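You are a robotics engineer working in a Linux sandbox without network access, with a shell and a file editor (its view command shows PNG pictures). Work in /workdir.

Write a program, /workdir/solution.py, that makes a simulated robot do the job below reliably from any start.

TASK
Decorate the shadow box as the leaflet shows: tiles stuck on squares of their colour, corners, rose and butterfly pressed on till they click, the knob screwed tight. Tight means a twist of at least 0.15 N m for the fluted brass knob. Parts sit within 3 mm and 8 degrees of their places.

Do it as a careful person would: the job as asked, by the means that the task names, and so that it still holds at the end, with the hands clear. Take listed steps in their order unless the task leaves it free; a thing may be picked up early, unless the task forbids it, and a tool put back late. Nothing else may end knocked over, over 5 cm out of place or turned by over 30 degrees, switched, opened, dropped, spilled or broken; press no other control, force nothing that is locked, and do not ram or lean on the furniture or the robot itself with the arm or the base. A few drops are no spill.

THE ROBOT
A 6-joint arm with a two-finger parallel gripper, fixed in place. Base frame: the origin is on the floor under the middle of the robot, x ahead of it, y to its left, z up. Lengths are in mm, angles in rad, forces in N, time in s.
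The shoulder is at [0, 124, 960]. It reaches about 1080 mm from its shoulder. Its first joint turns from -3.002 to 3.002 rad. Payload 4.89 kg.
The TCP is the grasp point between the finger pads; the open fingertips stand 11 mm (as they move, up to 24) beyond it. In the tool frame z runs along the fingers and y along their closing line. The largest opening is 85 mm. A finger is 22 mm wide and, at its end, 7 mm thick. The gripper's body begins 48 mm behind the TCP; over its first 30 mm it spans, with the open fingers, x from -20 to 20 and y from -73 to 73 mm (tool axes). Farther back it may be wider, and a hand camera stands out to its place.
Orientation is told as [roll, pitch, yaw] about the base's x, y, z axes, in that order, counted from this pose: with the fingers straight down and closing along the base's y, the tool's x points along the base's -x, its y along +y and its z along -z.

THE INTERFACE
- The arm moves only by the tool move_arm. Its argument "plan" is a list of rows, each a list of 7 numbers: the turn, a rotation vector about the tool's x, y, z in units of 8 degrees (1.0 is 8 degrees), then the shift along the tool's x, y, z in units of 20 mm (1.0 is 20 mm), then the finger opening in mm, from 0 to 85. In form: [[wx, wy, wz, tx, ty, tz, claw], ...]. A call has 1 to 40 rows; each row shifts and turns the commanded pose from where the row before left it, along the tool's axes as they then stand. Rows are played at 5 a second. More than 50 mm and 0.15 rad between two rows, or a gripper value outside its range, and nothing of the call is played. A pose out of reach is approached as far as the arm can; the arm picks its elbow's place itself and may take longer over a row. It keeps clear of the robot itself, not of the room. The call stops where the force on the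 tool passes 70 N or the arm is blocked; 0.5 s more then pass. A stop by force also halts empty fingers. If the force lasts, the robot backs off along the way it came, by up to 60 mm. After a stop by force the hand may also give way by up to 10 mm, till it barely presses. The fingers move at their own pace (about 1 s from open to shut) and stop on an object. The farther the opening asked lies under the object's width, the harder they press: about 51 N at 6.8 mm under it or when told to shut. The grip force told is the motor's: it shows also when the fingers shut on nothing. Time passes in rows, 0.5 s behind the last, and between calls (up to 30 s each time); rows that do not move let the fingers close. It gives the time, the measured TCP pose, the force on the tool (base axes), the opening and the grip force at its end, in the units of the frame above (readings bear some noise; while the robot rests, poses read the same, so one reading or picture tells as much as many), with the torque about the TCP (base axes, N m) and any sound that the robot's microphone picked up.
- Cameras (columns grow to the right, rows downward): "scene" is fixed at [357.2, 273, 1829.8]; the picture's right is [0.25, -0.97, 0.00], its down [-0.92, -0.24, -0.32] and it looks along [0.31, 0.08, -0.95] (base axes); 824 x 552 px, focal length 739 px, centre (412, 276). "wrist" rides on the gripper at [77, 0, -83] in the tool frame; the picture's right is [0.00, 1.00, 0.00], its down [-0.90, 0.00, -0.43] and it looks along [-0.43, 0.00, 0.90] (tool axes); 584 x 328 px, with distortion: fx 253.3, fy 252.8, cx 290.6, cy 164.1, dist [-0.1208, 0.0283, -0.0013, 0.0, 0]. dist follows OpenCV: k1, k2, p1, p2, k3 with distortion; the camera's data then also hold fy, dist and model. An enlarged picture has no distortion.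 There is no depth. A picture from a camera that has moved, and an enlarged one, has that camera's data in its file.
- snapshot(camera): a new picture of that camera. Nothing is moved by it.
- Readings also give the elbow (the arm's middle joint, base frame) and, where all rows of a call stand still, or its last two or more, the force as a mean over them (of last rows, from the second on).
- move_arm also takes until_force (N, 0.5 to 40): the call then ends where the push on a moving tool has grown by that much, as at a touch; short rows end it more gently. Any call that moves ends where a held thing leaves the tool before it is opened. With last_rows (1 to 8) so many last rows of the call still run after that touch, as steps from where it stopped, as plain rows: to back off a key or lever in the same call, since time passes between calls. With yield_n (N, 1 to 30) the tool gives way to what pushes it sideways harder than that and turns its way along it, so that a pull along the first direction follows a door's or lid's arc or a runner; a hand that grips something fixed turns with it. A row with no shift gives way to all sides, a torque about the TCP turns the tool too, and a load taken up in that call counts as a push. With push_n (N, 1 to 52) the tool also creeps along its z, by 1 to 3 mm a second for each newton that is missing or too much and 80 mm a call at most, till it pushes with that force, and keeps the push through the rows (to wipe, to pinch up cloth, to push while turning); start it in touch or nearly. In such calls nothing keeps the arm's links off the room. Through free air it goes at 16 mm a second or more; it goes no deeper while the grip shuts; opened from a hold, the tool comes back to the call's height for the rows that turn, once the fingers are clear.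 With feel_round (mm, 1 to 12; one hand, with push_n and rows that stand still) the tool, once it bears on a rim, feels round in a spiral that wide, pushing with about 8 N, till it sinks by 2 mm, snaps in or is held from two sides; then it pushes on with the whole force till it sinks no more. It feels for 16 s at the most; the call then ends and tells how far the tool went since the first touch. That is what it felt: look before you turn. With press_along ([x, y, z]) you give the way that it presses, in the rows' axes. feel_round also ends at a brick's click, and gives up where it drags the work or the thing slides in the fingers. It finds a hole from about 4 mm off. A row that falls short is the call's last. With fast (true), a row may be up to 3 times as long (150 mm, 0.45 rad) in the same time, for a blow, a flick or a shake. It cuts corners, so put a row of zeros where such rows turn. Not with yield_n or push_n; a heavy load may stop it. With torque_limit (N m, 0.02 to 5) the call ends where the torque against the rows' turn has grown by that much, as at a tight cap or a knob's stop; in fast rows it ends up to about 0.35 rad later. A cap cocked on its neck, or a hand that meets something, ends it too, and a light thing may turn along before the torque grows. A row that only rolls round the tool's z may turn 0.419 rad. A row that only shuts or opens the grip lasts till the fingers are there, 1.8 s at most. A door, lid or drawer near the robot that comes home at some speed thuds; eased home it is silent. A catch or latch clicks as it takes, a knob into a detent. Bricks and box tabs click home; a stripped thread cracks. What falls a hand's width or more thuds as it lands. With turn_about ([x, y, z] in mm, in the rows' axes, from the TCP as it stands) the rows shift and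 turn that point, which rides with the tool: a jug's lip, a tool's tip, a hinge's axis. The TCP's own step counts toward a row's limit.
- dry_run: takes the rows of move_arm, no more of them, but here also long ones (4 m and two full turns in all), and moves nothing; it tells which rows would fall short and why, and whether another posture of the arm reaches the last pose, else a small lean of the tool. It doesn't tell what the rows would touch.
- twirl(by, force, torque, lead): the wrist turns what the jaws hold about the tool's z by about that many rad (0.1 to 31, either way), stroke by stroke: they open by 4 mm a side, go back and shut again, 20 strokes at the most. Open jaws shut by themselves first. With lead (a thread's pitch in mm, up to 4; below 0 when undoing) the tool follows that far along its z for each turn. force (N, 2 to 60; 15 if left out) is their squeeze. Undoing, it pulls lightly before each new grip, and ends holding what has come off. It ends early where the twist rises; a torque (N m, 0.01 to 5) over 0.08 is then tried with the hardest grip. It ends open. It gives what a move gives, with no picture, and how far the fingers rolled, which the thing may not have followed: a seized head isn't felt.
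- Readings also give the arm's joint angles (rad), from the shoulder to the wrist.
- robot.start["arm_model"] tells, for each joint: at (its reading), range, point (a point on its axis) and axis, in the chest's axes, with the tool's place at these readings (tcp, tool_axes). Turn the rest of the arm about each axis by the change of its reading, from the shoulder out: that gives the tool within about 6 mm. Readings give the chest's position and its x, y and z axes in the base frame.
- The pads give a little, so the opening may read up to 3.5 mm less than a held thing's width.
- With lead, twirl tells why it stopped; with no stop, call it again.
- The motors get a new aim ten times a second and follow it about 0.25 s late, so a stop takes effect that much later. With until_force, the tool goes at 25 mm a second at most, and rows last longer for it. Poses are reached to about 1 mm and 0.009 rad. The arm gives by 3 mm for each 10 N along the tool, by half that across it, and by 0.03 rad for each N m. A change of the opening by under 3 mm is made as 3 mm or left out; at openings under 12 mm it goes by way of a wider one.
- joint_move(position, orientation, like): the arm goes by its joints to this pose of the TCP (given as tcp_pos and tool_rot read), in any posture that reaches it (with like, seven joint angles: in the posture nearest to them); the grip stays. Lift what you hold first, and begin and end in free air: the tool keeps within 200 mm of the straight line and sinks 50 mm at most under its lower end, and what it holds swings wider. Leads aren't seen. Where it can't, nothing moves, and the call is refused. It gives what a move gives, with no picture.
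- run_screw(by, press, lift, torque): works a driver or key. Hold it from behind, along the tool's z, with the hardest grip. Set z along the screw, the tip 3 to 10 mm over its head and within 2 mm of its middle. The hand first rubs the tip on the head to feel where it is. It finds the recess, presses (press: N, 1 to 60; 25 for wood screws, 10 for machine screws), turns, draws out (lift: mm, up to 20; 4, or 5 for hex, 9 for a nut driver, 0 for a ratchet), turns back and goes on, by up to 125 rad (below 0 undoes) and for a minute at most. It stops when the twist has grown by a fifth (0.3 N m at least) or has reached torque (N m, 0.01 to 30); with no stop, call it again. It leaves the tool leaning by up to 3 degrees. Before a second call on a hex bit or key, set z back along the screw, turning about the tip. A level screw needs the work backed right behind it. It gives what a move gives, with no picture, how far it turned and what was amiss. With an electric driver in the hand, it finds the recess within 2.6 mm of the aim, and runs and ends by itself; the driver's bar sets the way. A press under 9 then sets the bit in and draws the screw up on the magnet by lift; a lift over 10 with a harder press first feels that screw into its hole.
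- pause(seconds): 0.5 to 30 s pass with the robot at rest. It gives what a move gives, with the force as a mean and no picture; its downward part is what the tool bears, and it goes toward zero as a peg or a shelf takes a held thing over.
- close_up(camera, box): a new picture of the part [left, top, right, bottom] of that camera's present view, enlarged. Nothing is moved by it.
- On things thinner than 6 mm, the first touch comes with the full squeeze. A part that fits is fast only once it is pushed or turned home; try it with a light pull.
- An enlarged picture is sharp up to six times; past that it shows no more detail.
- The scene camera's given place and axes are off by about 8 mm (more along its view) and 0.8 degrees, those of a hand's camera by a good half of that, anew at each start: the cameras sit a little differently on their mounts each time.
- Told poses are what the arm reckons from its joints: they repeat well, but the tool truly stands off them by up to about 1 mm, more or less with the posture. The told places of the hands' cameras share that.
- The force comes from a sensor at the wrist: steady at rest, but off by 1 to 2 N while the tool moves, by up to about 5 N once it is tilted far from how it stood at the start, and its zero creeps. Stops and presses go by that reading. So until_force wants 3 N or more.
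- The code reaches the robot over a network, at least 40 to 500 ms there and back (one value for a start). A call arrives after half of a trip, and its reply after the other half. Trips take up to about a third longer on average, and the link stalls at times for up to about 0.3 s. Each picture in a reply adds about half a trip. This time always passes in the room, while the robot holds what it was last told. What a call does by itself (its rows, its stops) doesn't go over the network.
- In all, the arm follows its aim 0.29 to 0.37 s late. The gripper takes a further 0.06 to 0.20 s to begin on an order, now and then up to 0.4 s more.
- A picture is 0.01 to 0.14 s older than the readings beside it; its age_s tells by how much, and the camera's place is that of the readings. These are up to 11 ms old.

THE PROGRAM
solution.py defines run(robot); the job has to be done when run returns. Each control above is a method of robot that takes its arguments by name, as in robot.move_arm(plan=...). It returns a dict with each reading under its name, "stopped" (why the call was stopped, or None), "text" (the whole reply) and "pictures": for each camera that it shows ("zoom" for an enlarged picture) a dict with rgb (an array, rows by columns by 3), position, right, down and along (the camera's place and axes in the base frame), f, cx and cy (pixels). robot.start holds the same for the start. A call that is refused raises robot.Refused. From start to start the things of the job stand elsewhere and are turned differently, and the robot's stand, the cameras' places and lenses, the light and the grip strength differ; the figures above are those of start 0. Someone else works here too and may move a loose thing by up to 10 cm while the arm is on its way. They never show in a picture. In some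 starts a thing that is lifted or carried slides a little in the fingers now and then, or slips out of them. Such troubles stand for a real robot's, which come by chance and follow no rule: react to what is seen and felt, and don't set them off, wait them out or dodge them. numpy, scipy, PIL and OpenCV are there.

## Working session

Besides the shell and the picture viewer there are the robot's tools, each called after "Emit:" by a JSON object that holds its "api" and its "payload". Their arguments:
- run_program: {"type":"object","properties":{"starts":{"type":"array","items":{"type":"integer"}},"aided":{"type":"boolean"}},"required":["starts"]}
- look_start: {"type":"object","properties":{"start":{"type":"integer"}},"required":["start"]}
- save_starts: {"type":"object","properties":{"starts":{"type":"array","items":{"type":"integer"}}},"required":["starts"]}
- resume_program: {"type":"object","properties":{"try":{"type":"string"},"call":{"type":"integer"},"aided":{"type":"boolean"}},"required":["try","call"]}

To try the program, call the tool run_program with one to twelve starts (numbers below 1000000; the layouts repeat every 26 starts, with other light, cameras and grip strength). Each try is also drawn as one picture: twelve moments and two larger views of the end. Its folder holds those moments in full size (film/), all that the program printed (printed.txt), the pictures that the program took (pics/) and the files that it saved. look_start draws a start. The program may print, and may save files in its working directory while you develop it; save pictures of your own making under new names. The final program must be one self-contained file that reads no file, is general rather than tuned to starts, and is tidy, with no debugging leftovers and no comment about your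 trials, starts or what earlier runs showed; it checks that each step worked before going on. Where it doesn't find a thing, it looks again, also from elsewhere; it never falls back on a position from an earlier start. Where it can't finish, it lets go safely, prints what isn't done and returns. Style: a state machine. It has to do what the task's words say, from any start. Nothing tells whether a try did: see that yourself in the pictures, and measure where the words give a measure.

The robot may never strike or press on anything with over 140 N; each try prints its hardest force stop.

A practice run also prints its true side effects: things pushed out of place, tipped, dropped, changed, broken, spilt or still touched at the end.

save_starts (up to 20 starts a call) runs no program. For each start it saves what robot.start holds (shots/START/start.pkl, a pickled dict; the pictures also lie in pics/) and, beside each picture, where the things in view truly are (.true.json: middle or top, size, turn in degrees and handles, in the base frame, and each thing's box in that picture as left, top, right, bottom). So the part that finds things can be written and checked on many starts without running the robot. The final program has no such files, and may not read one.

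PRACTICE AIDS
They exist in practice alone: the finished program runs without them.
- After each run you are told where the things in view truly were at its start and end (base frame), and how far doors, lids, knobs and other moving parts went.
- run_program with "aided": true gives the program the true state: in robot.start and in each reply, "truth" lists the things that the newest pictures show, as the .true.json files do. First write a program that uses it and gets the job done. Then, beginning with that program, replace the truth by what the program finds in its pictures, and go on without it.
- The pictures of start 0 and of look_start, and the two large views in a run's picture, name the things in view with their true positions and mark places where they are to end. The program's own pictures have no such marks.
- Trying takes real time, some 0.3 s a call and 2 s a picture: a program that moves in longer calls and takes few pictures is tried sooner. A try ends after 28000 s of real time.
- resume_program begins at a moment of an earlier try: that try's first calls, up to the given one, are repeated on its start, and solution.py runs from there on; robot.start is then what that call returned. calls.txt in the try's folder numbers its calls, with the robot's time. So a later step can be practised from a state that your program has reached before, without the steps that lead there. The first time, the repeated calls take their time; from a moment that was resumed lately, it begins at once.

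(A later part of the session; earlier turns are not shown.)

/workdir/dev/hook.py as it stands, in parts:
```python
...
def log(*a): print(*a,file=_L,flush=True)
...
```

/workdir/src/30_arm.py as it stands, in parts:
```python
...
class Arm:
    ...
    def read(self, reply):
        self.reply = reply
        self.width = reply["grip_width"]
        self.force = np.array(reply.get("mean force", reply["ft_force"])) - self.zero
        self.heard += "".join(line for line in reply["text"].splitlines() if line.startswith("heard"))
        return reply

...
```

```bash
cd /workdir; for s in 169 175 142; do echo == $s; grep "^TILT" runs/029_start$s/log.txt | sed -n '1p;3,7p;11p' | cut -c1-140; done; python3 - <<'E'
import cv2,numpy as np
ims=[cv2.imread(f'/workdir/runs/029_start169/leaf{k}.png') for k in (0,1)]
print(ims[0].shape); cv2.imwrite('/workdir/tmp/a.png',cv2.resize(np.hstack(ims),None,fx=1.25,fy=1.25,interpolation=cv2.INTER_CUBIC))
E
```

```text
== 169
TILT 0 1 none0:1 grip15:0 grip35:1 tip5:1 tip10:0 tip15:1 tip15:1 tip25:0 tip40:1 long15:1
TILT 30 31 none0:1 grip15:1 grip35:0 tip5:0 tip10:1 tip15:0 tip15:1 tip25:0 tip40:1 long15:1
TILT 40 41 none0:1 grip15:1 grip35:7 tip5:0 tip10:1 tip15:1 tip15:2 tip25:0 tip40:1 long15:1
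TILT 50 51 none0:1 grip15:0 grip35:7 tip5:1 tip10:1 tip15:1 tip15:1 tip25:0 tip40:1 long15:2
TILT 60 61 none0:1 grip15:1 grip35:7 tip5:1 tip10:0 tip15:1 tip15:1 tip25:1 tip40:1 long15:2
TILT 70 71 none0:1 grip15:1 grip35:6 tip5:1 tip10:1 tip15:2 tip15:1 tip25:1 tip40:1 long15:2
TILT 110 109 none0:1 grip15:1 grip35:29 tip5:0 tip10:0 tip15:0 tip15:1 tip25:1 tip40:1 long15:0
== 175
TILT 0 1 none0:1 grip15:1 grip35:2 tip5:1 tip10:1 tip15:1 tip15:0 tip25:2 tip40:1 long15:1
TILT 30 31 none0:1 grip15:1 grip35:2 tip5:1 tip10:1 tip15:1 tip15:0 tip25:2 tip40:1 long15:1
TILT 40 41 none0:0 grip15:14 grip35:16 tip5:0 tip10:0 tip15:1 tip15:90 tip25:99 tip40:60 long15:30
TILT 50 51 none0:1 grip15:14 grip35:16 tip5:31 tip10:61 tip15:1 tip15:99 tip25:99 tip40:99 long15:85
TILT 60 61 none0:1 grip15:8 grip35:16 tip5:22 tip10:29 tip15:52 tip15:1 tip25:31 tip40:1 long15:1
TILT 70 71 none0:1 grip15:8 grip35:16 tip5:1 tip10:1 tip15:30 tip15:1 tip25:31 tip40:1 long15:1
TILT 110 111 none0:0 grip15:30 grip35:30 tip5:1 tip10:1 tip15:1 tip15:0 tip25:30 tip40:0 long15:1
== 142
TILT 0 1 none0:1 grip15:1 grip35:0 tip5:1 tip10:0 tip15:1 tip15:1 tip25:1 tip40:1 long15:1
TILT 30 31 none0:1 grip15:1 grip35:1 tip5:59 tip10:1 tip15:29 tip15:1 tip25:1 tip40:1 long15:1
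TILT 40 40 none0:5 grip15:25 grip35:9 tip5:51 tip10:1 tip15:21 tip15:2 tip25:1 tip40:2 long15:1
TILT 50 51 none0:4 grip15:26 grip35:9 tip5:0 tip10:30 tip15:1 tip15:2 tip25:1 tip40:1 long15:60
TILT 60 61 none0:5 grip15:25 grip35:9 tip5:1 tip10:31 tip15:1 tip15:2 tip25:59 tip40:29 long15:1
TILT 70 70 none0:5 grip15:25 grip35:9 tip5:0 tip10:31 tip15:1 tip15:1 tip25:60 tip40:30 long15:1
TILT 110 111 none0:60 grip15:90 grip35:30 tip5:0 tip10:1 tip15:0 tip15:1 tip25:30 tip40:0 long15:0
(327, 584, 3)
```

View /workdir/tmp/a.png

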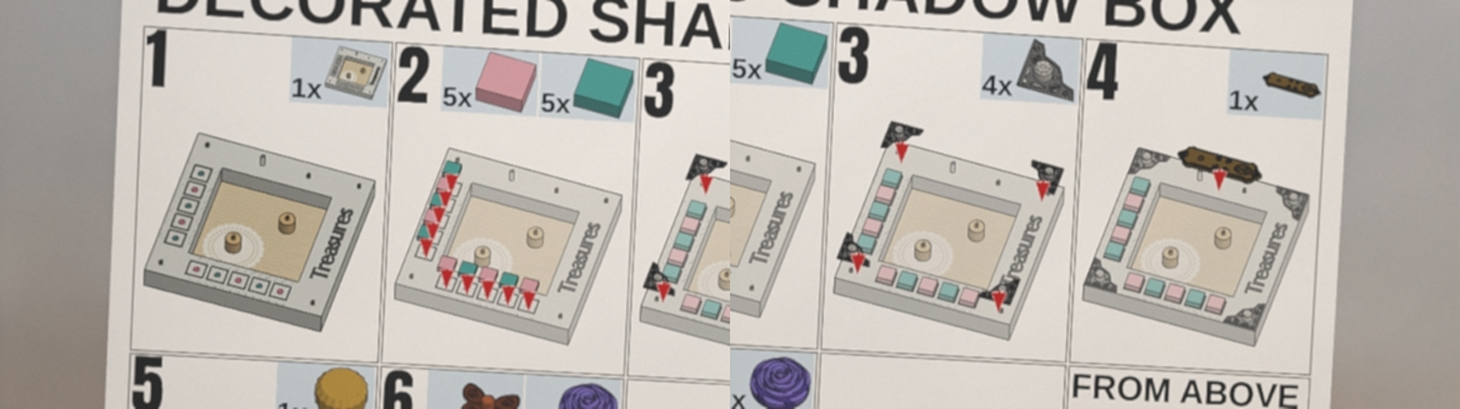

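```bash
cd /workdir; python3 - <<'E'
import re
T=['none','grip15','grip35','tip5','tip10','tip15','tip15','tip25','tip40','long15']
loose={169:[2],175:[1,2,7],142:[0,1,2]}
sq=lambda s:re.sub(r'\s+',' ',s)
for s in (169,175,142):
    blks=[b for b in open(f'/workdir/runs/029_start{s}/log.txt').read().split('\nLOCATE')[1:] if 'put_on' in b]
    for k,b in enumerate(blks):
        seat=max(re.findall(r'TILE_\w+ agree (\S+) d\(tool\) \[(.*?)\] \[(.*?)\].*tilt (\d+)',b)[-2:])
        hand=re.findall(r'TILE_SHAPE.*tilt (\d+)',b)[0]
        print(s,T[k],'LOOSE' if k in loose[s] else '     ','tilt',hand,[sq(x) for x in re.findall(r'put_on \[.*? (\S+) *\] F \[(.*?)\]',b)[-1]],len(re.findall('put_on',b)),[sq(x) for x in re.findall(r'bear \S+ \[(.*?)\]',b)[-1:]],re.findall(r'press_on (\S+)',b),sq(seat[1])[:12],seat[2].split()[-1])
E
```

```text
169 none       tilt 0 ['0.94', '-1.24 0.64 5.43'] 1 [] [] -1.23 0.22 0 -0.3
169 grip15       tilt 0 ['0.45', '-0.77 0.06 5.22'] 1 ['-1.46 -0.05 15.16'] [] -0.29 0.03 0 -0.7
169 grip35 LOOSE tilt 0 ['0.5', '-0.94 0.31 4.58'] 1 ['-4.57 4.51 32.87'] [] -0.49 0.66 0 -0.3
169 tip5       tilt 0 ['0.76', '-0.9 0.4 4.88'] 1 [] ['0.74'] -0.88 -0.04  -0.6
169 tip10       tilt 2 ['0.25', '-0.98 0.21 5.5 '] 1 ['-1.8 1.1 10.04'] ['0.66'] -0.57 -0.07  -0.3
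169 tip15       tilt 1 ['0.85', '-1.55 1.16 4.93'] 1 ['-3.49 2.2 15.46'] ['0.61'] -0.85 0.2 -0 -1.1
169 tip15       tilt 1 ['0.58', ' 0.5 -0.93 6.11'] 1 ['-3.59 1.55 14.27'] ['0.61'] -1.32 0.12 - -0.4
169 tip25       tilt 0 ['0.75', '-1.12 0.66 4.93'] 1 ['-2.39 2.56 25.08'] ['0.26'] -0.83 0.62 0 0.8
169 tip40       tilt 0 ['0.3', '-1.08 0.04 5.3 '] 1 ['-5.32 2.68 38.3 '] ['0.38'] -0.8 0.59 -0 0.6
169 long15       tilt 0 ['0.93', '-0.91 0.84 4.89'] 1 ['-3.26 2.26 14.6 '] ['0.55'] -1.15 0.97 - 0.5
175 none       tilt 1 ['0.36', '-1.1 -0.58 4.87'] 1 [] [] -0.48 0.18 0 -0.9
175 grip15 LOOSE tilt 0 ['0.54', '-1.74 -0.39 6.09'] 1 ['-3.39 -0.93 13.53'] [] -1.02 0.3 0. 0.1
175 grip35 LOOSE tilt 0 ['-0.94', '-2.92 -2.63 6.16'] 1 ['-4.9 -0.61 32.12'] [] 0.49 0.37 0. 0.6
175 tip5       tilt 0 ['0.54', '-0.61 -0.21 5.1 '] 1 [] ['-0.33'] -0.6 0.03 -0 -0.1
175 tip10       tilt 0 ['0.85', '-0.79 -0.36 4.82'] 1 ['-1.9 -1.82 8.4 '] ['-0.32'] -1.16 0.65 0 0.2
175 tip15       tilt 0 ['0.65', '-2.76 0.99 4.68'] 1 ['-1.71 0.38 13.78'] ['-0.12'] -0.33 0.83 - 0.1
175 tip15       tilt 0 ['0.14', '-0.81 -0.31 4.78'] 1 ['-1.25 0.57 14.97'] ['-0.29'] -0.88 -0.49  0.1
175 tip25 LOOSE tilt 1 ['-0.33', '-2.1 -1.13 4.7 '] 1 ['-2.57 -0.55 23.7 '] ['-0.52'] 0.26 0.08 0. 0.2
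175 tip40       tilt 0 ['0.52', '-0.66 -0.52 5.1 '] 1 ['-5.31 -3.02 38.68'] ['-0.35'] -0.76 0.24 0 -0.4
175 long15       tilt 0 ['0.53', '-0.48 -0.41 4.82'] 1 ['-3.16 -1.58 13.51'] ['-0.10'] -0.66 0.38 0 -0.1
142 none LOOSE tilt 0 ['0.54', '-1.12 -0.59 4.6 '] 1 [] [] -0.71 -0.78  -0.3
142 grip15 LOOSE tilt 0 ['0.27', '-1.03 -0.42 4.71'] 1 ['-3.37 -1.18 13.76'] [] 0.42 0.17 0. -1.5
142 grip35 LOOSE tilt 1 ['0.09', '-1.35 -0.63 5.84'] 1 ['-3.2 -0.56 32.84'] [] -0.2 -0.17 0 0.1
142 tip5       tilt 0 ['0.44', '-1.17 -1.05 4.94'] 1 [] ['0.34'] -0.89 -0.75  -0.1
142 tip10       tilt 1 ['0.09', '-1.1 -0.76 5.07'] 1 ['-1.68 -0.83 8.35'] ['0.20'] -1.34 0.04 0 -0.6
142 tip15       tilt 0 ['0.8', '-1.02 -0.51 4.59'] 1 ['-3.02 -1.48 12.96'] ['0.21'] -0.86 -0.08  0.1
142 tip15       tilt 0 ['0.22', '-0.92 -0.51 4.67'] 1 ['-2.65 -1.96 13.9 '] ['0.34'] -0.3 -0.7 0. -0.3
142 tip25       tilt 2 ['0.84', '-1.38 -0.94 4.56'] 1 ['-2.06 -0.49 23.36'] ['0.20'] -0.49 -0.12  0.1
142 tip40       tilt 2 ['0.81', '-0.48 -0.34 4.54'] 1 ['-5.38 -2.75 37.55'] ['0.14'] -0.42 0.13 - -0.2
142 long15       tilt 1 ['-0.17', '-1.02 -1. 4.72'] 1 ['-2.81 -1.15 13.44'] ['0.02'] -0.31 -0.38  -0.7
```

```bash
cd /workdir; ls; wc -l src/*.py; cat src/85_hand.py
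```

```text
__pycache__
dev
log.txt
pics
runs
shots
solution.py
src
start0
tmp
   97 src/10_geometry.py
  143 src/20_kit.py
  192 src/30_arm.py
   99 src/40_pictures.py
  140 src/50_finding.py
  102 src/60_fitting.py
   74 src/65_poses.py
  131 src/70_terrain.py
  235 src/75_planning.py
  199 src/80_eyes.py
  186 src/85_hand.py
  245 src/90_job.py
 1843 total
# ---------------------------------------------------------------- handling

TOUCH = 4.0
DRAGGING = 5.0
STICKING = (15.0,)
CLICKING = (16.0, 30.0, 42.0, 54.0)
TIGHT = 0.25
THREAD_PITCH = 1.0


def squared_up(kind, held):
    """A part's pose in the tool's frame once the pads have centred it, and turned it if it is long."""
    if kind is TRIM:
        held = slid(held, TIP * UP, np.r_[0, 0, 0, -np.arctan(held[1, 0] / held[1, 1]) * held[:3, 2]])
    return shifted(held, (0, -held[1, 3], 0))


class Hand:
    """Takes, carries and fastens one part at a time."""

    def __init__(self, robot, arm, planner):
        self.robot = robot
        self.arm = arm
        self.planner = planner
        self.kind = None
        self.held = None  # the part's pose in the tool's frame

    @property
    def holding(self):
        return self.held is not None and abs(self.arm.width - self.kind.width) < 5

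    @property
    def load(self):
        return apply(self.held, self.kind.shape.corners) if self.holding else NOTHING

    def height_over(self, seat):
        return (self.arm.pose @ self.held)[2, 3] - seat[2, 3]

    def carry(self, tool):
        self.arm.move(*self.planner.route(tool, self.load))

    def reach_for(self, tool, opening):
        self.arm.claw = opening
        self.carry(tool @ frame((0, 0, -HOVER)))
        self.arm.approach(tool @ frame((0, 0, -24)))

    def take(self, kind, tool, pose):
        """Goes the last of the way to a part that lies in this pose, shuts the fingers and lifts."""
        arm = self.arm
        arm.settle(tool @ frame((0, 0, -20)), 0.5)
        if arm.feel(20 * tool[:3, 2], 2 * TOUCH, step=2.5):
            if (tool[:3, 3] - arm.pose[:3, 3]) @ tool[:3, 2] > 3:
                raise Setback(f"the fingers met something on the way to the {kind.name}")
            arm.move(shifted(arm.aim, 0.8 * UP))
        arm.rest()
        self.kind, self.held = kind, squared_up(kind, inverse(arm.pose) @ pose)
        arm.grip(kind.width - 10)
        if not self.holding:
            raise Setback(f"the fingers did not get the {kind.name}")
        self.lift()

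    def drag(self, tool, point, step):
        """Sets the shut fingertips on a point of a part and slides it along."""
        arm = self.arm
        arm.grip(0)
        self.carry(shifted(tool, 15 * UP))
        arm.tare()
        if not arm.feel(-30 * UP, TOUCH, step=1.5):
            raise Setback("the fingertips met nothing")
        arm.bear(DRAGGING)
        arm.play([slid(arm.aim, point, step * share) for share in np.linspace(0, 1, 24)],
                 push_n=DRAGGING, press_along=(-arm.aim[2, :3]).tolist())
        arm.move(self.planner.above(arm.aim, 30), step=6.0)

    def lift(self):
        """Lifts the held part; one that turns out to be fast on the box is left there."""
        arm = self.arm
        if self.planner.bench.over_box(arm.pose[:3, 3]) and arm.feel(12 * UP, TOUCH + max(arm.force[2], 0)):
            self.let_go()
            raise Setback(f"the {self.kind.name} is caught on the box")
        arm.move(self.planner.above(arm.aim, 30), step=10.0)

    def let_go(self, back=HOVER):
        arm = self.arm
        self.held = None
        arm.grip(max(arm.claw, arm.width + 2 * GAP))
        arm.move(self.planner.above(arm.aim @ frame((0, 0, -back)), 0), step=12.0)

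    def lay_down(self):
        """Lays the part on level ground and tells its pose there."""
        tool = self.planner.resting_place(self.kind, self.held)
        self.carry(shifted(tool, 35 * UP))
        self.arm.approach(shifted(tool, 10 * UP))
        self.arm.feel(-20 * UP, TOUCH, step=1.2)
        pose = self.arm.pose @ self.held
        self.let_go()
        return pose

    def put_on(self, seat, entry):
        """Lowers the part over its pin or stud, and feels for the hole if need be."""
        arm = self.arm
        highest = entry - 3 if self.kind is KNOB else 4
        self.lower_onto(seat, entry)
        if self.height_over(seat) > highest:
            arm.rest(push_n=10, feel_round=5)
            arm.bear(TOUCH)
        if self.height_over(seat) > highest:
            raise Setback(f"the {self.kind.name} does not go down to its seat")

    def set_tile(self, seat):
        """Sets a tile on its square. The touch tells how far it has slid along the camera's line of sight."""
        self.lower_onto(seat)
        height, sight = self.height_over(seat), self.held[:3, 3] - MOUNT[:3, 3]
        if height > 6:
            raise Setback(f"the {self.kind.name} does not go down to its square")
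        miss = (seat - self.arm.pose @ shifted(self.held, sight * height / sight[2]))[:3, 3]
        if np.linalg.norm(miss) > 1.3:
            self.lower_onto(shifted(seat, miss))

    def lower_onto(self, seat, entry=0.0):
        """Lowers the part till it is borne; a mere brush with a pin does not count."""
        arm = self.arm
        tool = seat @ inverse(self.held)
        arm.approach(shifted(tool, (entry + 18) * UP))
        arm.settle(shifted(tool, max(entry + 4, 11) * UP))
        arm.tare()
        arm.heard = ""
        for _ in range(4):
            if not arm.feel(-(self.height_over(seat) + 6) * UP, TOUCH, step=0.9):
                raise Setback(f"the {self.kind.name} met nothing where the box should be")
            arm.rest()
            if arm.force[2] > 2 or self.height_over(seat) < 3:
                break
        arm.bear(1.5 * TOUCH)

    @property
    def clicked(self):
        return "snap" in self.arm.heard or "click" in self.arm.heard

    def press(self, pushes):
        """Presses harder and harder, till the last push or a click."""
        for push in pushes:
            self.arm.bear(push)
            if self.clicked:
                return
        self.arm.rest(4)

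    def press_with_fingertips(self, seat, pushes):
        """Presses on the part that was just let go, and tells by how much it then stands too high."""
        arm = self.arm
        arm.grip(0)
        axes = swing(arm.aim[:3, 2], -UP) @ arm.aim[:3, :3]
        tool = frame(apply(seat, (self.kind.shape.height + tip_length(0)) * UP), axes)
        arm.approach(shifted(tool, 13 * UP))
        arm.tare()
        if not arm.feel(-17 * UP, TOUCH, step=1.5):
            raise Setback(f"the {self.kind.name} is not under the fingertips")
        self.press(pushes)
        excess = arm.pose[2, 3] - tool[2, 3]
        arm.move(self.planner.above(tool, 30), step=5.0)
        arm.grip(70)
        return excess

    def twirl(self, turns, **options):
        arm = self.arm
        reply = arm.read(self.robot.twirl(by=2 * np.pi * turns, lead=np.sign(turns) * THREAD_PITCH, **options))
        arm.aim, arm.claw = arm.pose, arm.width
        return reply

    def screw(self):
        """Turns the knob down its stud till the twist is there."""
        self.arm.bear(TOUCH / 2)
        for _ in range(5):
            if "rose to the torque" in self.twirl(3, force=20, torque=TIGHT)["text"]:
                return
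        raise Setback("the knob does not get tight")

    def screw_again(self, tool):
        """Backs a knob that has jammed off by two turns, and turns it down anew."""
        self.arm.claw = KNOB.width + 2 * GAP
        self.arm.approach(tool)
        self.twirl(-2, force=50)
        self.arm.grip(KNOB.width - 10)
        self.screw()
```

```bash
cd /workdir; cat src/30_arm.py src/90_job.py; cat dev/stick.py dev/hook.py
```

```text
# ---------------------------------------------------------------- the arm

TIP = 24.0
ROW_TURN = np.radians(8)
ROW_SHIFT = 20.0
MAX_ROWS = 40
GIVE = np.array([0.12, 0.12, 0.3])  # mm for each newton
MOUNT = frame((76.9, 0, -83), np.array([[0, -0.9028, -0.4301], [1, 0, 0], [0, -0.4301, 0.9028]]))


def tip_length(opening):
    """How far the fingertips stand beyond the TCP."""
    return float(np.interp(opening, [0, 13, 22, 28, 34, 45, 60, 85],
                           [23.8, 24.2, 24.1, 23.8, 23.3, 22.0, 19.1, 10.9]))


class Kinematics:
    """Closed-form posture of the arm, elbow up, from the robot's own arm model."""

    def __init__(self, start):
        model = start["arm_model"]
        points = np.array(model["point"]) + start["chest position"]
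        tcp = np.array(model["tcp"]) + start["chest position"]
        side, link, along = (np.array(model["axis"][k]) for k in (1, 5, 6))
        self.base = points[0]
        self.offset = (points[5] - points[0]) @ side
        self.wrist_width = (points[5] - points[4]) @ side
        self.upper, self.fore = (np.linalg.norm(np.cross(points[k + 1] - points[k], side))
                                 for k in (2, 3))
        self.wrist_link = abs((points[6] - points[5]) @ link)
        self.hand = (tcp - points[5]) @ along
        self.max_roll = model["range"][6][1] - 0.06

    def outward(self, point):
        return unit((np.asarray(point) - self.base) * [1, 1, 0])

    def _wrist(self, tcp, along):
        centre = tcp - self.hand * along
        x, y = centre[:2] - self.base[:2]
        swivel = np.arctan2(y, x) - np.arcsin(min(1.0, self.offset / np.hypot(x, y)))
        side = heading(swivel + np.pi / 2)
        return centre, side, unit(np.cross(along, side))

    def roll(self, pose):
        """The angle of the last joint: 0 with the camera on the robot's side."""
        link = self._wrist(pose[:3, 3], pose[:3, 2])[2]
        return float(np.arctan2(link @ pose[:3, 1], -link @ pose[:3, 0]))

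    def pose(self, tcp, along, roll):
        x = rotation(along * roll) @ -self._wrist(tcp, along)[2]
        return frame(tcp, np.column_stack([x, np.cross(along, x), along]))

    def _forearm_end(self, pose):
        centre, side, link = self._wrist(pose[:3, 3], pose[:3, 2])
        knee = centre - self.wrist_link * link
        return centre, knee, side, knee - self.offset * side - self.base

    def slack(self, pose):
        """How much farther the arm could stretch."""
        return self.upper + self.fore - np.linalg.norm(self._forearm_end(pose)[3])

    def reaches(self, pose, margin=4.0):
        _, _, side, span = self._forearm_end(pose)
        return (self.slack(pose) >= margin and span @ np.cross(side, UP) > 150
                and abs(side @ pose[:3, 2]) < 0.9 and abs(self.roll(pose)) <= self.max_roll)

    def links(self, pose):
        """Points along the wrist and the near half of the forearm."""
        centre, knee, side, span = self._forearm_end(pose)
        end = knee - self.wrist_width * side
        return np.array([centre + 70 * pose[:3, 2], centre, knee + 35 * unit(knee - centre), knee, (knee + end) / 2,
                         end, end - 35 * side, end - 100 * unit(span), end - 200 * unit(span)])

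    def between(self, start, end, step, turn=0.14):
        """Poses that lead the fingertips straight from start to end within the joints' ranges."""
        tips = [apply(pose, (0, 0, TIP)) for pose in (start, end)]
        rolls = [self.roll(start), self.roll(end)]

        def at(share):
            along = unit(start[:3, 2] * (1 - share) + end[:3, 2] * share)
            tip = tips[0] * (1 - share) + tips[1] * share
            return self.pose(tip - TIP * along, along, rolls[0] * (1 - share) + rolls[1] * share)

        count = 1
        while True:
            poses = [at(share) for share in np.linspace(0, 1, count + 1)]
            steps = np.reshape([difference(b, a) for a, b in zip(poses, poses[1:])], (-1, 2, 3))
            excess = (np.linalg.norm(steps, axis=2) / (step, turn)).max()
            if excess <= 1 or count > 200:
                return poses[1:]
            count = int(np.ceil(count * excess))


class Arm:
    """Moves the tool to poses in the base frame and keeps the latest readings."""

    def __init__(self, robot):
        self.robot = robot
        self.kinematics = Kinematics(robot.start)
        self.bias = np.zeros(3)
        self.bias_samples = 0
        self.zero = np.zeros(3)
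        self.heard = ""
        self.read(robot.start)
        self.aim = self.pose
        self.claw = min(85.0, self.width)

    def read(self, reply):
        self.reply = reply
        self.width = reply["grip_width"]
        self.force = np.array(reply.get("mean force", reply["ft_force"])) - self.zero
        self.heard += "".join(line for line in reply["text"].splitlines() if line.startswith("heard"))
        return reply

    @property
    def pose(self):
        axes = Rotation.from_euler("xyz", self.reply["tool_rot"]).as_matrix() @ np.diag([-1, 1, -1])
        return frame(self.bias + self.reply["tcp_pos"], axes)

    def agree_with(self, pose):
        """Brings the TCP readings into line with the pose that the hand camera's data give."""
        self.bias_samples = min(self.bias_samples + 1, 12)
        change = (pose[:3, 3] - self.pose[:3, 3]) / self.bias_samples
        self.bias = self.bias + change
        self.aim = shifted(self.aim, change)

    def play(self, poses, **options):
        """Plays one row for each pose; tells why the arm stopped early, if it did."""
        for first in range(0, len(poses), MAX_ROWS):
            chain = [self.aim] + poses[first:first + MAX_ROWS]
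            steps = [inverse(a) @ b for a, b in zip(chain, chain[1:])]
            rows = [np.r_[rotation_vector(s[:3, :3]) / ROW_TURN, s[:3, 3] / ROW_SHIFT, self.claw]
                    for s in steps]
            stopped = self.read(self.robot.move_arm(plan=np.round(rows, 6).tolist(), **options))["stopped"]
            self.aim = chain[-1]
            if stopped or "push_n" in options:
                self.aim = shifted(self.pose, -GIVE * self.force * ("push_n" in options))
                return stopped
        return None

    def move(self, *waypoints, step=42.0, **options):
        """Goes through free air and comes to rest at the last waypoint."""
        poses = []
        for start, end in zip((self.aim,) + waypoints, waypoints):
            poses += self.kinematics.between(start, end, step)
        stopped = self.play(poses + [poses[-1]] * 2, **options)
        error = difference(self.pose, self.aim)
        if stopped or np.linalg.norm(error[:3]) > 8 or np.linalg.norm(error[3:]) > 0.06:
            self.aim = self.pose
            raise Setback(f"the arm did not get there ({stopped or 'it fell short'})")
        self.aim = nudged(self.aim, error * 0.5)

    def approach(self, pose):
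        """Goes slowly to a pose close to things, and stops if it meets one."""
        self.move(pose, step=5.0, until_force=12)

    def settle(self, pose, tolerance=0.25):
        """Goes to a pose nearby and trims away what the joints' friction leaves over."""
        for _ in range(5):
            self.approach(pose)
            if np.linalg.norm((apply(self.pose, (0, 0, TIP)) - apply(pose, (0, 0, TIP)))[:2]) < tolerance:
                break

    def feel(self, offset, force, step=1.0):
        """Shifts the tool slowly till it meets this force; tells whether it did."""
        count = max(1, int(np.ceil(np.linalg.norm(offset) / step)))
        poses = [shifted(self.aim, offset * (k + 1) / count) for k in range(count)]
        return bool(self.play(poses, until_force=force))

    def tare(self):
        """Takes the force that is read now, in free air, for none."""
        self.zero = self.zero + self.force
        self.force = np.zeros(3)

    def bear(self, push):
        """Leans straight down on something fixed with this force, unless a sound comes first."""
        heard = self.heard
        for _ in range(8):
            excess = self.force - push * UP
            if abs(excess[2]) < 1 + 0.08 * push or self.heard != heard:
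                break
            pose = shifted(self.aim, np.clip(GIVE * excess, (-1, -1, -8), (1, 1, 8)))
            self.play(self.kinematics.between(self.aim, pose, 2.0) + [pose] * 2)

    def rest(self, rows=2, **options):
        return self.play([self.aim] * rows, **options)

    def grip(self, opening):
        self.claw = float(np.clip(opening, 0, 85))
        self.rest()


# ---------------------------------------------------------------- the job

PATIENCE = 130  # states gone through for one place before giving up
SURE = 2.0  # the score of a part that the robot itself has just put somewhere
ORNAMENT_SIDE = ((-70, 330), (130, 330))
TILE_SIDE = ((130, -300), (-70, -300))
ELSEWHERE = ((-60, 0), (-40, 450), (240, -340), (240, 330))


class State(Enum):
    FIND_BOX = auto()
    SURVEY = auto()
    CHOOSE = auto()
    SEARCH = auto()
    LOCATE = auto()
    DRAG = auto()
    PICK = auto()
    LAY_DOWN = auto()
    AIM = auto()
    FASTEN = auto()
    PRESS = auto()
    RESCREW = auto()
    CHECK = auto()
    RECOVER = auto()
    LEAVE = auto()
    DONE = auto()


class Job:
    """The state machine: each state is a method that gives the next state."""

    def __init__(self, robot):
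        self.robot = robot
        self.arm = Arm(robot)
        self.bench = Bench(np.eye(4), np.eye(4))
        self.planner = Planner(self.arm, self.bench)
        self.eyes = Eyes(robot, self.arm, self.bench, self.planner)
        self.hand = Hand(robot, self.arm, self.planner)
        self.part = self.place = self.way_round = self.last_grip = None
        self.effort = 0
        self.searches = 0
        self.troubles = []

    def run(self):
        state = State.FIND_BOX
        while state is not State.DONE:
            self.effort += 1
            if self.effort > PATIENCE:
                state = State.LEAVE
            try:
                state = getattr(self, state.name.lower())()
            except (Setback, self.robot.Refused) as why:
                print(f"{state.name}: {why}")
                state = State.DONE if state is State.LEAVE else State.RECOVER
        missing = [place.kind.name for place in self.bench.places if not place.done]
        print(f"Not done: {', '.join(missing) or 'anything'}." if missing or not self.bench.places
              else "The box is decorated.")

    @property
    def seat(self):
        """The pose that the present part is to have."""
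        return self.bench.box @ self.way_round

    def open_places(self, kind=None):
        """The empty places of the leaflet's present step."""
        places = [place for place in self.bench.places if not place.done]
        return [place for place in places if place.step == places[0].step and kind in (None, place.kind)]

    def trouble_with(self, part):
        """How often an attempt at this part, where it now lies, has failed."""
        return sum(other.kind is part.kind and np.linalg.norm(other.pose[:2, 3] - part.pose[:2, 3]) < 15
                   for other in self.troubles)

    def find_box(self):
        self.eyes.find_box()
        colours = self.eyes.study_box()
        self.eyes.study_boards()
        self.bench.places = leaflet(colours)
        return State.SURVEY

    def survey(self):
        for x, y in ORNAMENT_SIDE + TILE_SIDE:
            self.eyes.survey(apply(self.bench.desk, (x, y, 0)))
        return State.CHOOSE

    def choose(self):
        self.part = None
        if not self.open_places():
            return State.LEAVE
        parts = [part for part in self.bench.loose if self.open_places(part.kind) and self.trouble_with(part) < 4]
        if not parts:
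            return State.SEARCH
        self.part = max(parts, key=lambda part: part.score - 0.3 * self.trouble_with(part))
        return State.LOCATE

    def search(self):
        sides = TILE_SIDE + ELSEWHERE + ORNAMENT_SIDE
        looks = list(product((0, 1.4, -1.4), sides if self.open_places()[0].kind.tile else sides[::-1]))
        if self.searches == len(looks):
            print(f"No {self.open_places()[0].kind.name} is to be found.")
            return State.LEAVE
        turn, (x, y) = looks[self.searches]
        self.searches += 1
        self.eyes.survey(apply(self.bench.desk, (x, y, 0)), turn, {place.kind for place in self.open_places()})
        return State.CHOOSE

    def locate(self):
        self.arm.claw = 85.0
        self.eyes.locate(self.part, (0, 1.6, -1.6, 2.8)[self.trouble_with(self.part)])
        return State.PICK

    def drag(self):
        part = self.part
        tool, point, step = self.planner.drag(part)
        self.hand.drag(tool, point, step)
        part.pose, part.score = slid(part.pose, point, step), SURE
        return State.CHOOSE

    def pick(self):
        part, kind = self.part, self.part.kind
        tool = self.planner.grasp(part, self.open_places(kind))
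        if tool is None:
            return State.DRAG
        opening = opening_for(kind, inverse(tool) @ part.pose)
        self.hand.reach_for(tool, opening)
        seen, agreement = self.eyes.glance(*kind.face, part.pose, turns=kind.symmetry <= 4)
        if agreement < 0.5 or np.linalg.norm(seen[:3, 3] - part.pose[:3, 3]) > 3:
            raise Setback(f"the {kind.name} is not where it was")
        self.hand.take(kind, seen @ inverse(part.pose) @ tool, seen)
        self.bench.loose.remove(part)
        level = tilt_of(part.pose) < (0.13 if part.score == SURE else 0.01)
        askew = opening > kind.width + 3 * GAP
        return State.AIM if kind.tile or level and not askew else State.LAY_DOWN

    def lay_down(self):
        self.bench.loose.append(Part(self.part.kind, self.hand.lay_down(), SURE))
        return State.CHOOSE

    def aim(self):
        hand, kind, fixed = self.hand, self.part.kind, self.bench.fixed()
        options = [(cost, seat, place) for place in self.open_places(kind)
                   for cost, seat in self.planner.seatings(place, hand.held, fixed)]
        if not options or lean_of(hand.held) > STRAIGHT:
            return State.LAY_DOWN
        _, self.way_round, self.place = min(options, key=lambda option: option[0])
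        tool = self.seat @ inverse(hand.held)
        hand.carry(self.planner.above(tool @ frame((0, 32, 0) if kind is TRIM else (-18, 0, 0)), 55))
        box = self.eyes.box_near(self.place)
        if box is None:
            self.eyes.find_box_again(hand.load)
            return State.AIM
        self.bench.box = self.eyes.box_by_mark(box, self.place)
        held, agreement = self.eyes.in_hand(kind, hand.held)
        if agreement < 0.5:
            raise Setback(f"the {kind.name} has slid in the fingers")
        hand.held = held
        return State.FASTEN

    def fasten(self):
        hand, kind = self.hand, self.part.kind
        if kind.tile:
            hand.set_tile(self.seat)
        else:
            hand.put_on(self.seat, self.place.entry)
< truncated lines 357-362 >
....pose, self.last_grip = self.seat, self.arm.pose
        if kind is TRIM or kind in CLICKS and hand.clicked:
            hand.let_go()
            return State.CHECK
        hand.let_go(kind.shape.height - kind.floor + 12)
        return State.PRESS

    def press(self):
        hand, kind = self.hand, self.part.kind
        pushes = CLICKING if kind in CLICKS else STICKING if kind.tile else (TOUCH,)
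        excess = hand.press_with_fingertips(self.seat, pushes)
        if kind in CLICKS and not hand.clicked:
            raise Setback(f"the {kind.name} does not click")
        if excess > 2.8 and kind is KNOB:
            return State.RESCREW
        if excess > 2.8:
            raise Setback(f"the {kind.name} stands too high")
        return State.CHECK

    def rescrew(self):
        self.effort += PATIENCE // 3
        self.hand.screw_again(self.last_grip)
        self.hand.let_go()
        return State.PRESS

    def check(self):
        kind = self.part.kind
        box = self.eyes.box_near(self.place)
        if box is None:
            self.eyes.find_box_again(NOTHING)
        else:
            self.bench.box = box
        seen, agreement = self.eyes.on_seat(kind, self.seat)
        error = difference(seen, self.seat)
        off = np.linalg.norm(error[:3]) > (2.3 if kind.tile else 4) or abs(error[5]) > np.radians(7)
        if off or agreement < 0.2:
            if agreement > 0.3:
                self.bench.loose.append(Part(kind, seen, SURE))
                self.part = None
            raise Setback(f"the {kind.name} does not sit in its place")
        self.place.done = True
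        self.effort = self.searches = 0
        return State.CHOOSE

    def recover(self):
        arm, hand, part = self.arm, self.hand, self.part
        if not self.bench.places:
            return State.FIND_BOX
        if part is not None:
            last_seen = part.pose if hand.held is None else arm.pose @ hand.held
            if hand.holding:
                hand.lift()
                self.lay_down()
            else:
                self.troubles.append(Part(part.kind, part.pose))
                hand.let_go()
            self.part, arm.claw = None, 85.0
            self.eyes.survey(last_seen[:3, 3], lost={place.kind for place in self.open_places()})
        return State.CHOOSE

    def leave(self):
        arm, hand = self.arm, self.hand
        if hand.holding:
            try:
                hand.lay_down()
            except Setback:
                arm.feel((self.bench.desk[2, 3] - arm.pose[2, 3]) * UP, TOUCH, step=3.0)
        hand.let_go()
        if self.bench.places:
            over_front = apply(self.bench.desk, (-120, 0, 280))
            arm.move(*self.planner.route(arm.kinematics.pose(over_front, -UP, 0)))
        return State.DONE


def run(robot):
    Job(robot).run()

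CAP=3000
_survey=Job.survey
def _s(j):
    r=_survey(j); b=j.bench
    b.places=b.places[:10]
    return r
Job.survey=_s
TREAT=[('none',0),('grip',15),('grip',35),('tip',5),('tip',10),('tip',15),('tip',15),('tip',25),('tip',40),('long',15)]; DONE=[]
def _f(j):
    h=j.hand; how,f=TREAT[len(DONE)%10]; DONE.append((how,f,j.place)); h.set_tile(j.seat)
    if how=='grip': h.press((f,)); j.arm.bear(4)
    j.part.pose=j.seat
    if how in('none','grip'): h.let_go(); j.arm.grip(70); return State.CHECK
    h.let_go(20); h.press_with_fingertips(j.seat,(min(f,15),f)); return State.CHECK
Job.fasten=_f
_pr=Hand.press
def _p(s,p):
    _pr(s,p)
    if DONE[-1][0]=='long': s.arm.rest(25)
Hand.press=_p
def _score(job):
    b=job.bench; arm=job.arm; K=arm.kinematics; box=b.box
    t=K.pose(apply(b.desk,(-60,0,200)),unit(b.desk[:3,0]-0.1*UP),3.0); arm.move(shifted(arm.aim,50*UP),t); 
    for k,y in enumerate((100,-100)):
        p=job.eyes.camera.look(apply(b.desk,(230,y,180)),75); cv2.imwrite(f'leaf{k}.png',p.rgb[...,::-1])
    arm.move(K.pose(apply(b.desk,(-100,0,300)),-UP,0))
    tool=min([box@frame((103,0,5),rotation(UP*(k+.5)*np.pi)@np.diag([-1,1,-1])) for k in range(2)],key=lambda t:abs(K.roll(t)))
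    arm.claw=70; job.hand.carry(shifted(tool,60*UP)); arm.move(tool,step=10); arm.grip(30); held=inverse(tool)@box
    up=shifted(tool,330*UP-120*b.desk[:3,0]); arm.move(shifted(tool,60*UP),up,step=10); last=0
    for a in (0,20,30,40,50,60,70,80,90,100,110):
        arm.play([nudged(up,np.r_[0,0,0,-box[:3,1]*np.radians(x)]) for x in [*np.linspace(last,a,6),a,a,a,a]]); last=a
        ts={}
        for cam in('wrist','scene'):
            for t in SPY.snapshot(camera=cam)['truth']:
                if 'centre' in t: ts[(t['name'],*t['centre'])]=t
        B=arm.pose@held; tb=[t for t in ts.values() if 'gess' in t['name']]
        hi=[apply(inverse(B),t['centre']).round().astype(int).tolist() for t in ts.values() if 'pearl' in t['name'] and t['centre'][2]>780]
        log('TILT',a,tb and tb[0]['tilt'],' '.join('%s%d:%.0f'%(how,f,min([np.linalg.norm(p.seat[:2,3]-h[:2]) for h in hi]+[99])) for how,f,p in DONE))
    arm.play([nudged(up,np.r_[0,0,0,-box[:3,1]*np.radians(x)]) for x in np.linspace(last,0,36)])
    arm.move(shifted(tool,60*UP),shifted(tool,25*UP),step=10); arm.feel(-35*UP,8); arm.grip(70); arm.move(shifted(tool,60*UP)); arm.claw=85
    arm.move(*job.planner.route(job.planner.vantages(box[:3,3],420)[0]))
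    ts=_truths(job,box,[(-103,-60),(60,-103),(-103,60),(-60,-103)]); tb=[t for t in ts if 'gessoed' in t['name']][0]; box=frame((*tb['centre'][:2],tb['foot_top_z'][0]+36),yaw=np.radians(tb['yaw']))
    print('TILT',' '.join('%s%d:%.0f'%(how,f,min(np.linalg.norm(apply(box@p.seat,(0,0,4.5))-t['centre']) for t in ts)) for how,f,p in DONE))

# ---- development hooks
import pickle,time,traceback
np.set_printoptions(precision=2,suppress=True,linewidth=200)
_L=open('log.txt','w')
def log(*a): print(*a,file=_L,flush=True)
_T={}; _T0=time.time(); CAP=5400
class Spy:
    def __init__(s,r): s._r=r; s.start=r.start; s.Refused=r.Refused; s.n=0; s.truth=r.start.get('truth',[]); s.verbose=False
    def __getattr__(s,name):
        def call(**k):
            t0=time.time(); o=getattr(s._r,name)(**k); s.n+=1; _T[name]=_T.get(name,0)+time.time()-t0
            if o.get('pictures'): s.truth=o.get('truth',[])
            opt={a:round(float(b),2) for a,b in k.items() if a not in('plan','camera','box','press_along')}
            extra=[l for l in o['text'].split('\n') if l.split(':')[0] not in ('clock','tcp_pos','tool_rot','ft_force','moment','grip_width','gripper_force','joint angles','elbow','chest position','chest axes','mean force','truth',"joints allow a turn about the tool's z of") and 'picture' not in l and l.strip()]
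            if name not in('close_up','snapshot') and (set(opt)-{'until_force'} or (o['stopped'] and 'was asked' not in o['text']) or 'heard' in o['text'].lower() or s.verbose):
                log(f'   #{s.n} {name}',opt,'z%.1f'%o['tcp_pos'][2],'F',o.get('mean force',o['ft_force']),'M',o['moment'],'w',o['grip_width'],' | '.join(extra)[:300])
            return o
        return call
_FITS=[]
def _pk(p): return dict(told=p.told,pose=p.pose,f=p.f,centre=p.centre,rgb=cv2.imencode('.png',np.uint8(np.clip(p.rgb,0,255)))[1],hidden=np.packbits(p.hidden))
def _wrap(owner,name,after):
    get=(lambda:owner[name]) if isinstance(owner,dict) else (lambda:getattr(owner,name)); f=get()
    def g(*a,**k):
        r=f(*a,**k); after(r,*a,**k); return r
    owner.__setitem__(name,g) if isinstance(owner,dict) else setattr(owner,name,g)
_NAMES={id(v):k for k,v in list(globals().items()) if isinstance(v,Shape)}
def _near(p):
    t=min(SPY.truth,key=lambda t:np.linalg.norm(p-t.get('centre',[0,0,0])),default=None)
    return t if t and np.linalg.norm(p-t.get('centre',[0,0,0]))<25 else None
def _vs(shape,pose):
    p=apply(pose,(TILE_SHAPE if shape is TILE_TOP else shape).middle); t=_near(p)
    return ('| truth d %s yaw %.1f tilt %s'%(p-t['centre'],np.degrees(wrap(yaw_of(pose)-np.radians(t['yaw']),np.pi/2 if shape is TILE_TOP else 2*np.pi)),t['tilt']) if t else ''),t
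def _fit(r,shape,views,pose,freedom,*a,**k):
    if len(views)==1:
        d=difference(r[0],pose); R=views[0].picture.tool[:3,:3]; s,t=_vs(shape,r[0]) if shape not in (PIN,DOT) else ('',None)
        log(f'   fit[{len(_FITS)}] #{SPY.n}',_NAMES[id(shape)],'agree %.2f'%r[1],'d(tool)',d[:3]@R,np.degrees(d[3:]@R).round(1),s)
        _FITS.append(dict(shape=_NAMES[id(shape)],pics=[_pk(v.picture) for v in views],guess=pose,pose=r[0],agree=r[1],truth=t,freedom=freedom,colours=views[0].colours))
def _rest(r,kind,views,guess,ground):
    s,t=_vs(kind.shape,r[0]); log(f'   locate[{len(_FITS)}] #{SPY.n}',kind.name,'agree %.2f'%r[1],r[0][:3,3].round(1),'yaw %.0f tilt %.1f'%(np.degrees(yaw_of(r[0])),np.degrees(tilt_of(r[0]))),s)
    _FITS.append(dict(shape=_NAMES[id(kind.face[0])],kind=kind.name,pics=[_pk(v.picture) for v in views],guess=guess,pose=r[0],agree=r[1],truth=t,colours=kind.face[1]))
_wrap(globals(),'fit',_fit); _wrap(globals(),'resting_pose',_rest)
_wrap(View,'__init__',lambda r,s,p,c:setattr(s,'colours',c))
_wrap(Eyes,'survey',lambda r,s,*a,**k:log(f'   survey #{SPY.n}',' '.join('%s(%.0f,%.0f)%.2f'%(p.kind.name[:4],*apply(inverse(s.bench.desk),p.pose[:3,3])[:2],p.score) for p in s.bench.loose)))
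_wrap(globals(),'calibrate',lambda r,v,h:log('   calibrate',len(v),r[0][:3,3],r[1][:3,3],'yaw %.2f rms %.2f'%(np.degrees(yaw_of(r[1])),r[2])))
_wrap(globals(),'find_boards',lambda r,*a,**k:log('   boards %.2f'%r[0],r[1][:3,3],'%.1f'%np.degrees(yaw_of(r[1]))))
_SNAPS={}
def _snap(j):
    b=j.bench; a=j.arm
    _SNAPS[SPY.n]=pickle.dumps(dict(desk=b.desk,box=b.box,colours=[p.kind.colours[0] for p in b.places[:10]],done=[p.done for p in b.places],loose=[(p.kind.name,p.pose,p.score) for p in b.loose],heaps=b.heaps,C=j.eyes.camera.correction,white=j.eyes.camera.white,arm={k:getattr(a,k) for k in('bias','bias_samples','aim','claw')},reply={k:v for k,v in a.reply.items() if k!='pictures'},lens={k:(v if k!='rgb' else v.shape) for k,v in j.eyes.camera.lens.items()}))
def _restore(robot):
    import glob
    r,n=open('/workdir/dev/resume.txt').read().split(); d=pickle.load(open(glob.glob(f'/workdir/runs/{r}*/data.pkl')[0],'rb')); s=pickle.loads(d['snaps'][int(n)])
    robot.start=dict(d['start'],pictures=dict(wrist=dict(s['lens'],rgb=np.zeros(s['lens']['rgb'])))); robot.n=int(n)
    j=Job(robot); b=j.bench; b.desk,b.box,b.heaps=s['desk'],s['box'],s['heaps']; b.places=leaflet(s['colours'])
    for p,x in zip(b.places,s['done']): p.done=x
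    b.loose=[Part([k for k in KINDS if k.name==n][0],p,sc) for n,p,sc in s['loose']]
    j.eyes.camera.correction,j.eyes.camera.white=s['C'],s['white']; j.arm.read(s['reply']); j.arm.__dict__.update(s['arm'])
    j.find_box=lambda:State.CHOOSE
    return j
def _save(job):
    b=job.bench
    pickle.dump(dict(fits=_FITS,desk=b.desk,box=b.box,C=job.eyes.camera.correction,white=job.eyes.camera.white,heaps=b.heaps,snaps=_SNAPS,start={k:v for k,v in job.robot.start.items() if k!='pictures'}),open('data.pkl','wb'))
def _state(name):
    f=getattr(Job,name)
    def g(s):
        if name=='choose': _snap(s)
        if time.time()-_T0>CAP: raise RuntimeError('real time cap')
        if name not in('choose','check','pick'): log(('' if name=='locate' else '  ')+name.upper(),f'#{SPY.n}',s.part.kind.name if s.part and name=='locate' else '')
        try: return f(s)
        except Exception as e: log('  !!',name,repr(e),'w',s.arm.width); raise
    setattr(Job,name,g)
for _s in State:
    if _s is not State.DONE: _state(_s.name.lower())
_wrap(Planner,'grasp',lambda r,s,p,pl,*a:r is not None and log('   grasp open',opening_for(p.kind,inverse(r)@p.pose),'lean %.0f tooltilt %.0f roll %.1f slack %.0f'%(np.degrees(lean_of(inverse(r)@p.pose)),180-np.degrees(tilt_of(r)),s.kinematics.roll(r),s.kinematics.slack(r))))
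_wrap(Planner,'drag',lambda r,s,p:log('   drag tooltilt %.0f'%(180-np.degrees(tilt_of(r[0]))),r[2],'to',slid(p.pose,*r[1:])[:3,3]))
_wrap(Hand,'take',lambda r,s,*a:log('   took w',s.arm.width,s.held[:3,3]))
_wrap(Hand,'lower_onto',lambda r,s,seat,e=0:log('   put_on',(s.arm.pose@s.held-seat)[:3,3],'F',s.arm.force))
_wrap(Hand,'press_with_fingertips',lambda r,s,*a:log('   press_on %.2f'%r))
_wrap(Arm,'bear',lambda r,s,f:f>7 and log('   bear',f,s.force,'z %.1f'%s.pose[2,3]))
def run(robot):
    global SPY
    SPY=robot=Spy(robot); job=_restore(robot) if robot.start['clock']>1 else Job(robot); t0=time.time()
    try: job.run()
    except Exception: log(traceback.format_exc()); print('crash')
    log('real',time.time()-t0,_T,'cpu',time.process_time()); _save(job)
    try: _score(job)
    except Exception: log(traceback.format_exc())
def _truths(job,box,spots):
    ts={}
    for xy in spots:
        job.eyes.camera.look(apply(box,(*xy,0)),60)
        for t in SPY.truth:
            if 'centre' in t: ts[(t['name'],*t['centre'])]=t
    return list(ts.values())
def _score(job):
    if 'truth' not in job.robot.start: return
    b=job.bench; arm=job.arm; K=arm.kinematics; box=b.box; arm.claw=85
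    arm.move(*job.planner.route(job.planner.vantages(box[:3,3],420)[0]))
    ts=_truths(job,box,[(0,0),(-103,-60),(60,-103),(0,110)]); tb=[t for t in ts if 'gessoed' in t['name']][0]
    box=frame((*tb['centre'][:2],tb['foot_top_z'][0]+36),yaw=yaw_of(box) if abs(wrap(yaw_of(box)-np.radians(tb['yaw'])))<0.0095 else np.radians(tb['yaw'])); out=[]; bad=[]
    for p in b.places:
        s=box@p.seat; m=apply(s,p.kind.shape.middle); c=[t for t in ts if p.kind.name.split()[0] in t['name']]
        t=min(c,key=lambda t:np.linalg.norm(m-t['centre']),default=None)
        if not t: continue
        e=np.linalg.norm(m-t['centre']); y=np.degrees(wrap(yaw_of(s)-np.radians(t['yaw']),2*np.pi/p.kind.symmetry))*(p.kind.symmetry<5)
        out.append('%s %.1f/%.0f/%d'%(p.kind.name[:4],e,y,t['tilt']))
        if e>2.2 or abs(y)>5 or t['tilt']>3: bad.append(out[-1])
    log('SCORE',' '.join(out)); print('SCORE',bad or 'ok')
    if TILT and not bad and all(p.done for p in b.places):
        tool=min([box@frame((103,0,5),rotation(UP*(k+.5)*np.pi)@np.diag([-1,1,-1])) for k in range(2)],key=lambda t:abs(K.roll(t)))
        arm.claw=70; job.hand.carry(shifted(tool,60*UP)); arm.move(tool,step=10); arm.grip(30); held=inverse(tool)@box
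        up=shifted(box,170*UP-130*b.desk[:3,0]); arm.move(shifted(tool,60*UP),up@inverse(held),step=10)
        arm.play([up@frame(axes=rotation(unit([1,-1,0])*np.radians(a)))@inverse(held) for a in [*range(0,51,3),*[51]*6,*range(51,-1,-3)]])
        arm.move(shifted(tool,60*UP),shifted(tool,15*UP),step=10); arm.feel(-25*UP,8); arm.grip(70); arm.move(shifted(tool,60*UP)); arm.claw=85
        arm.move(*job.planner.route(job.planner.vantages(box[:3,3],420)[0]))
        ts=_truths(job,box,[(-103,-60),(60,-103)]); tb=[t for t in ts if 'gessoed' in t['name']][0]; box=frame((*tb['centre'][:2],tb['foot_top_z'][0]+36),yaw=np.radians(tb['yaw']))
        print('TILT',[round(min(np.linalg.norm(apply(box@p.seat,(0,0,4.5))-t['centre']) for t in ts)) for p in b.places if p.kind.tile])
TILT=False
```

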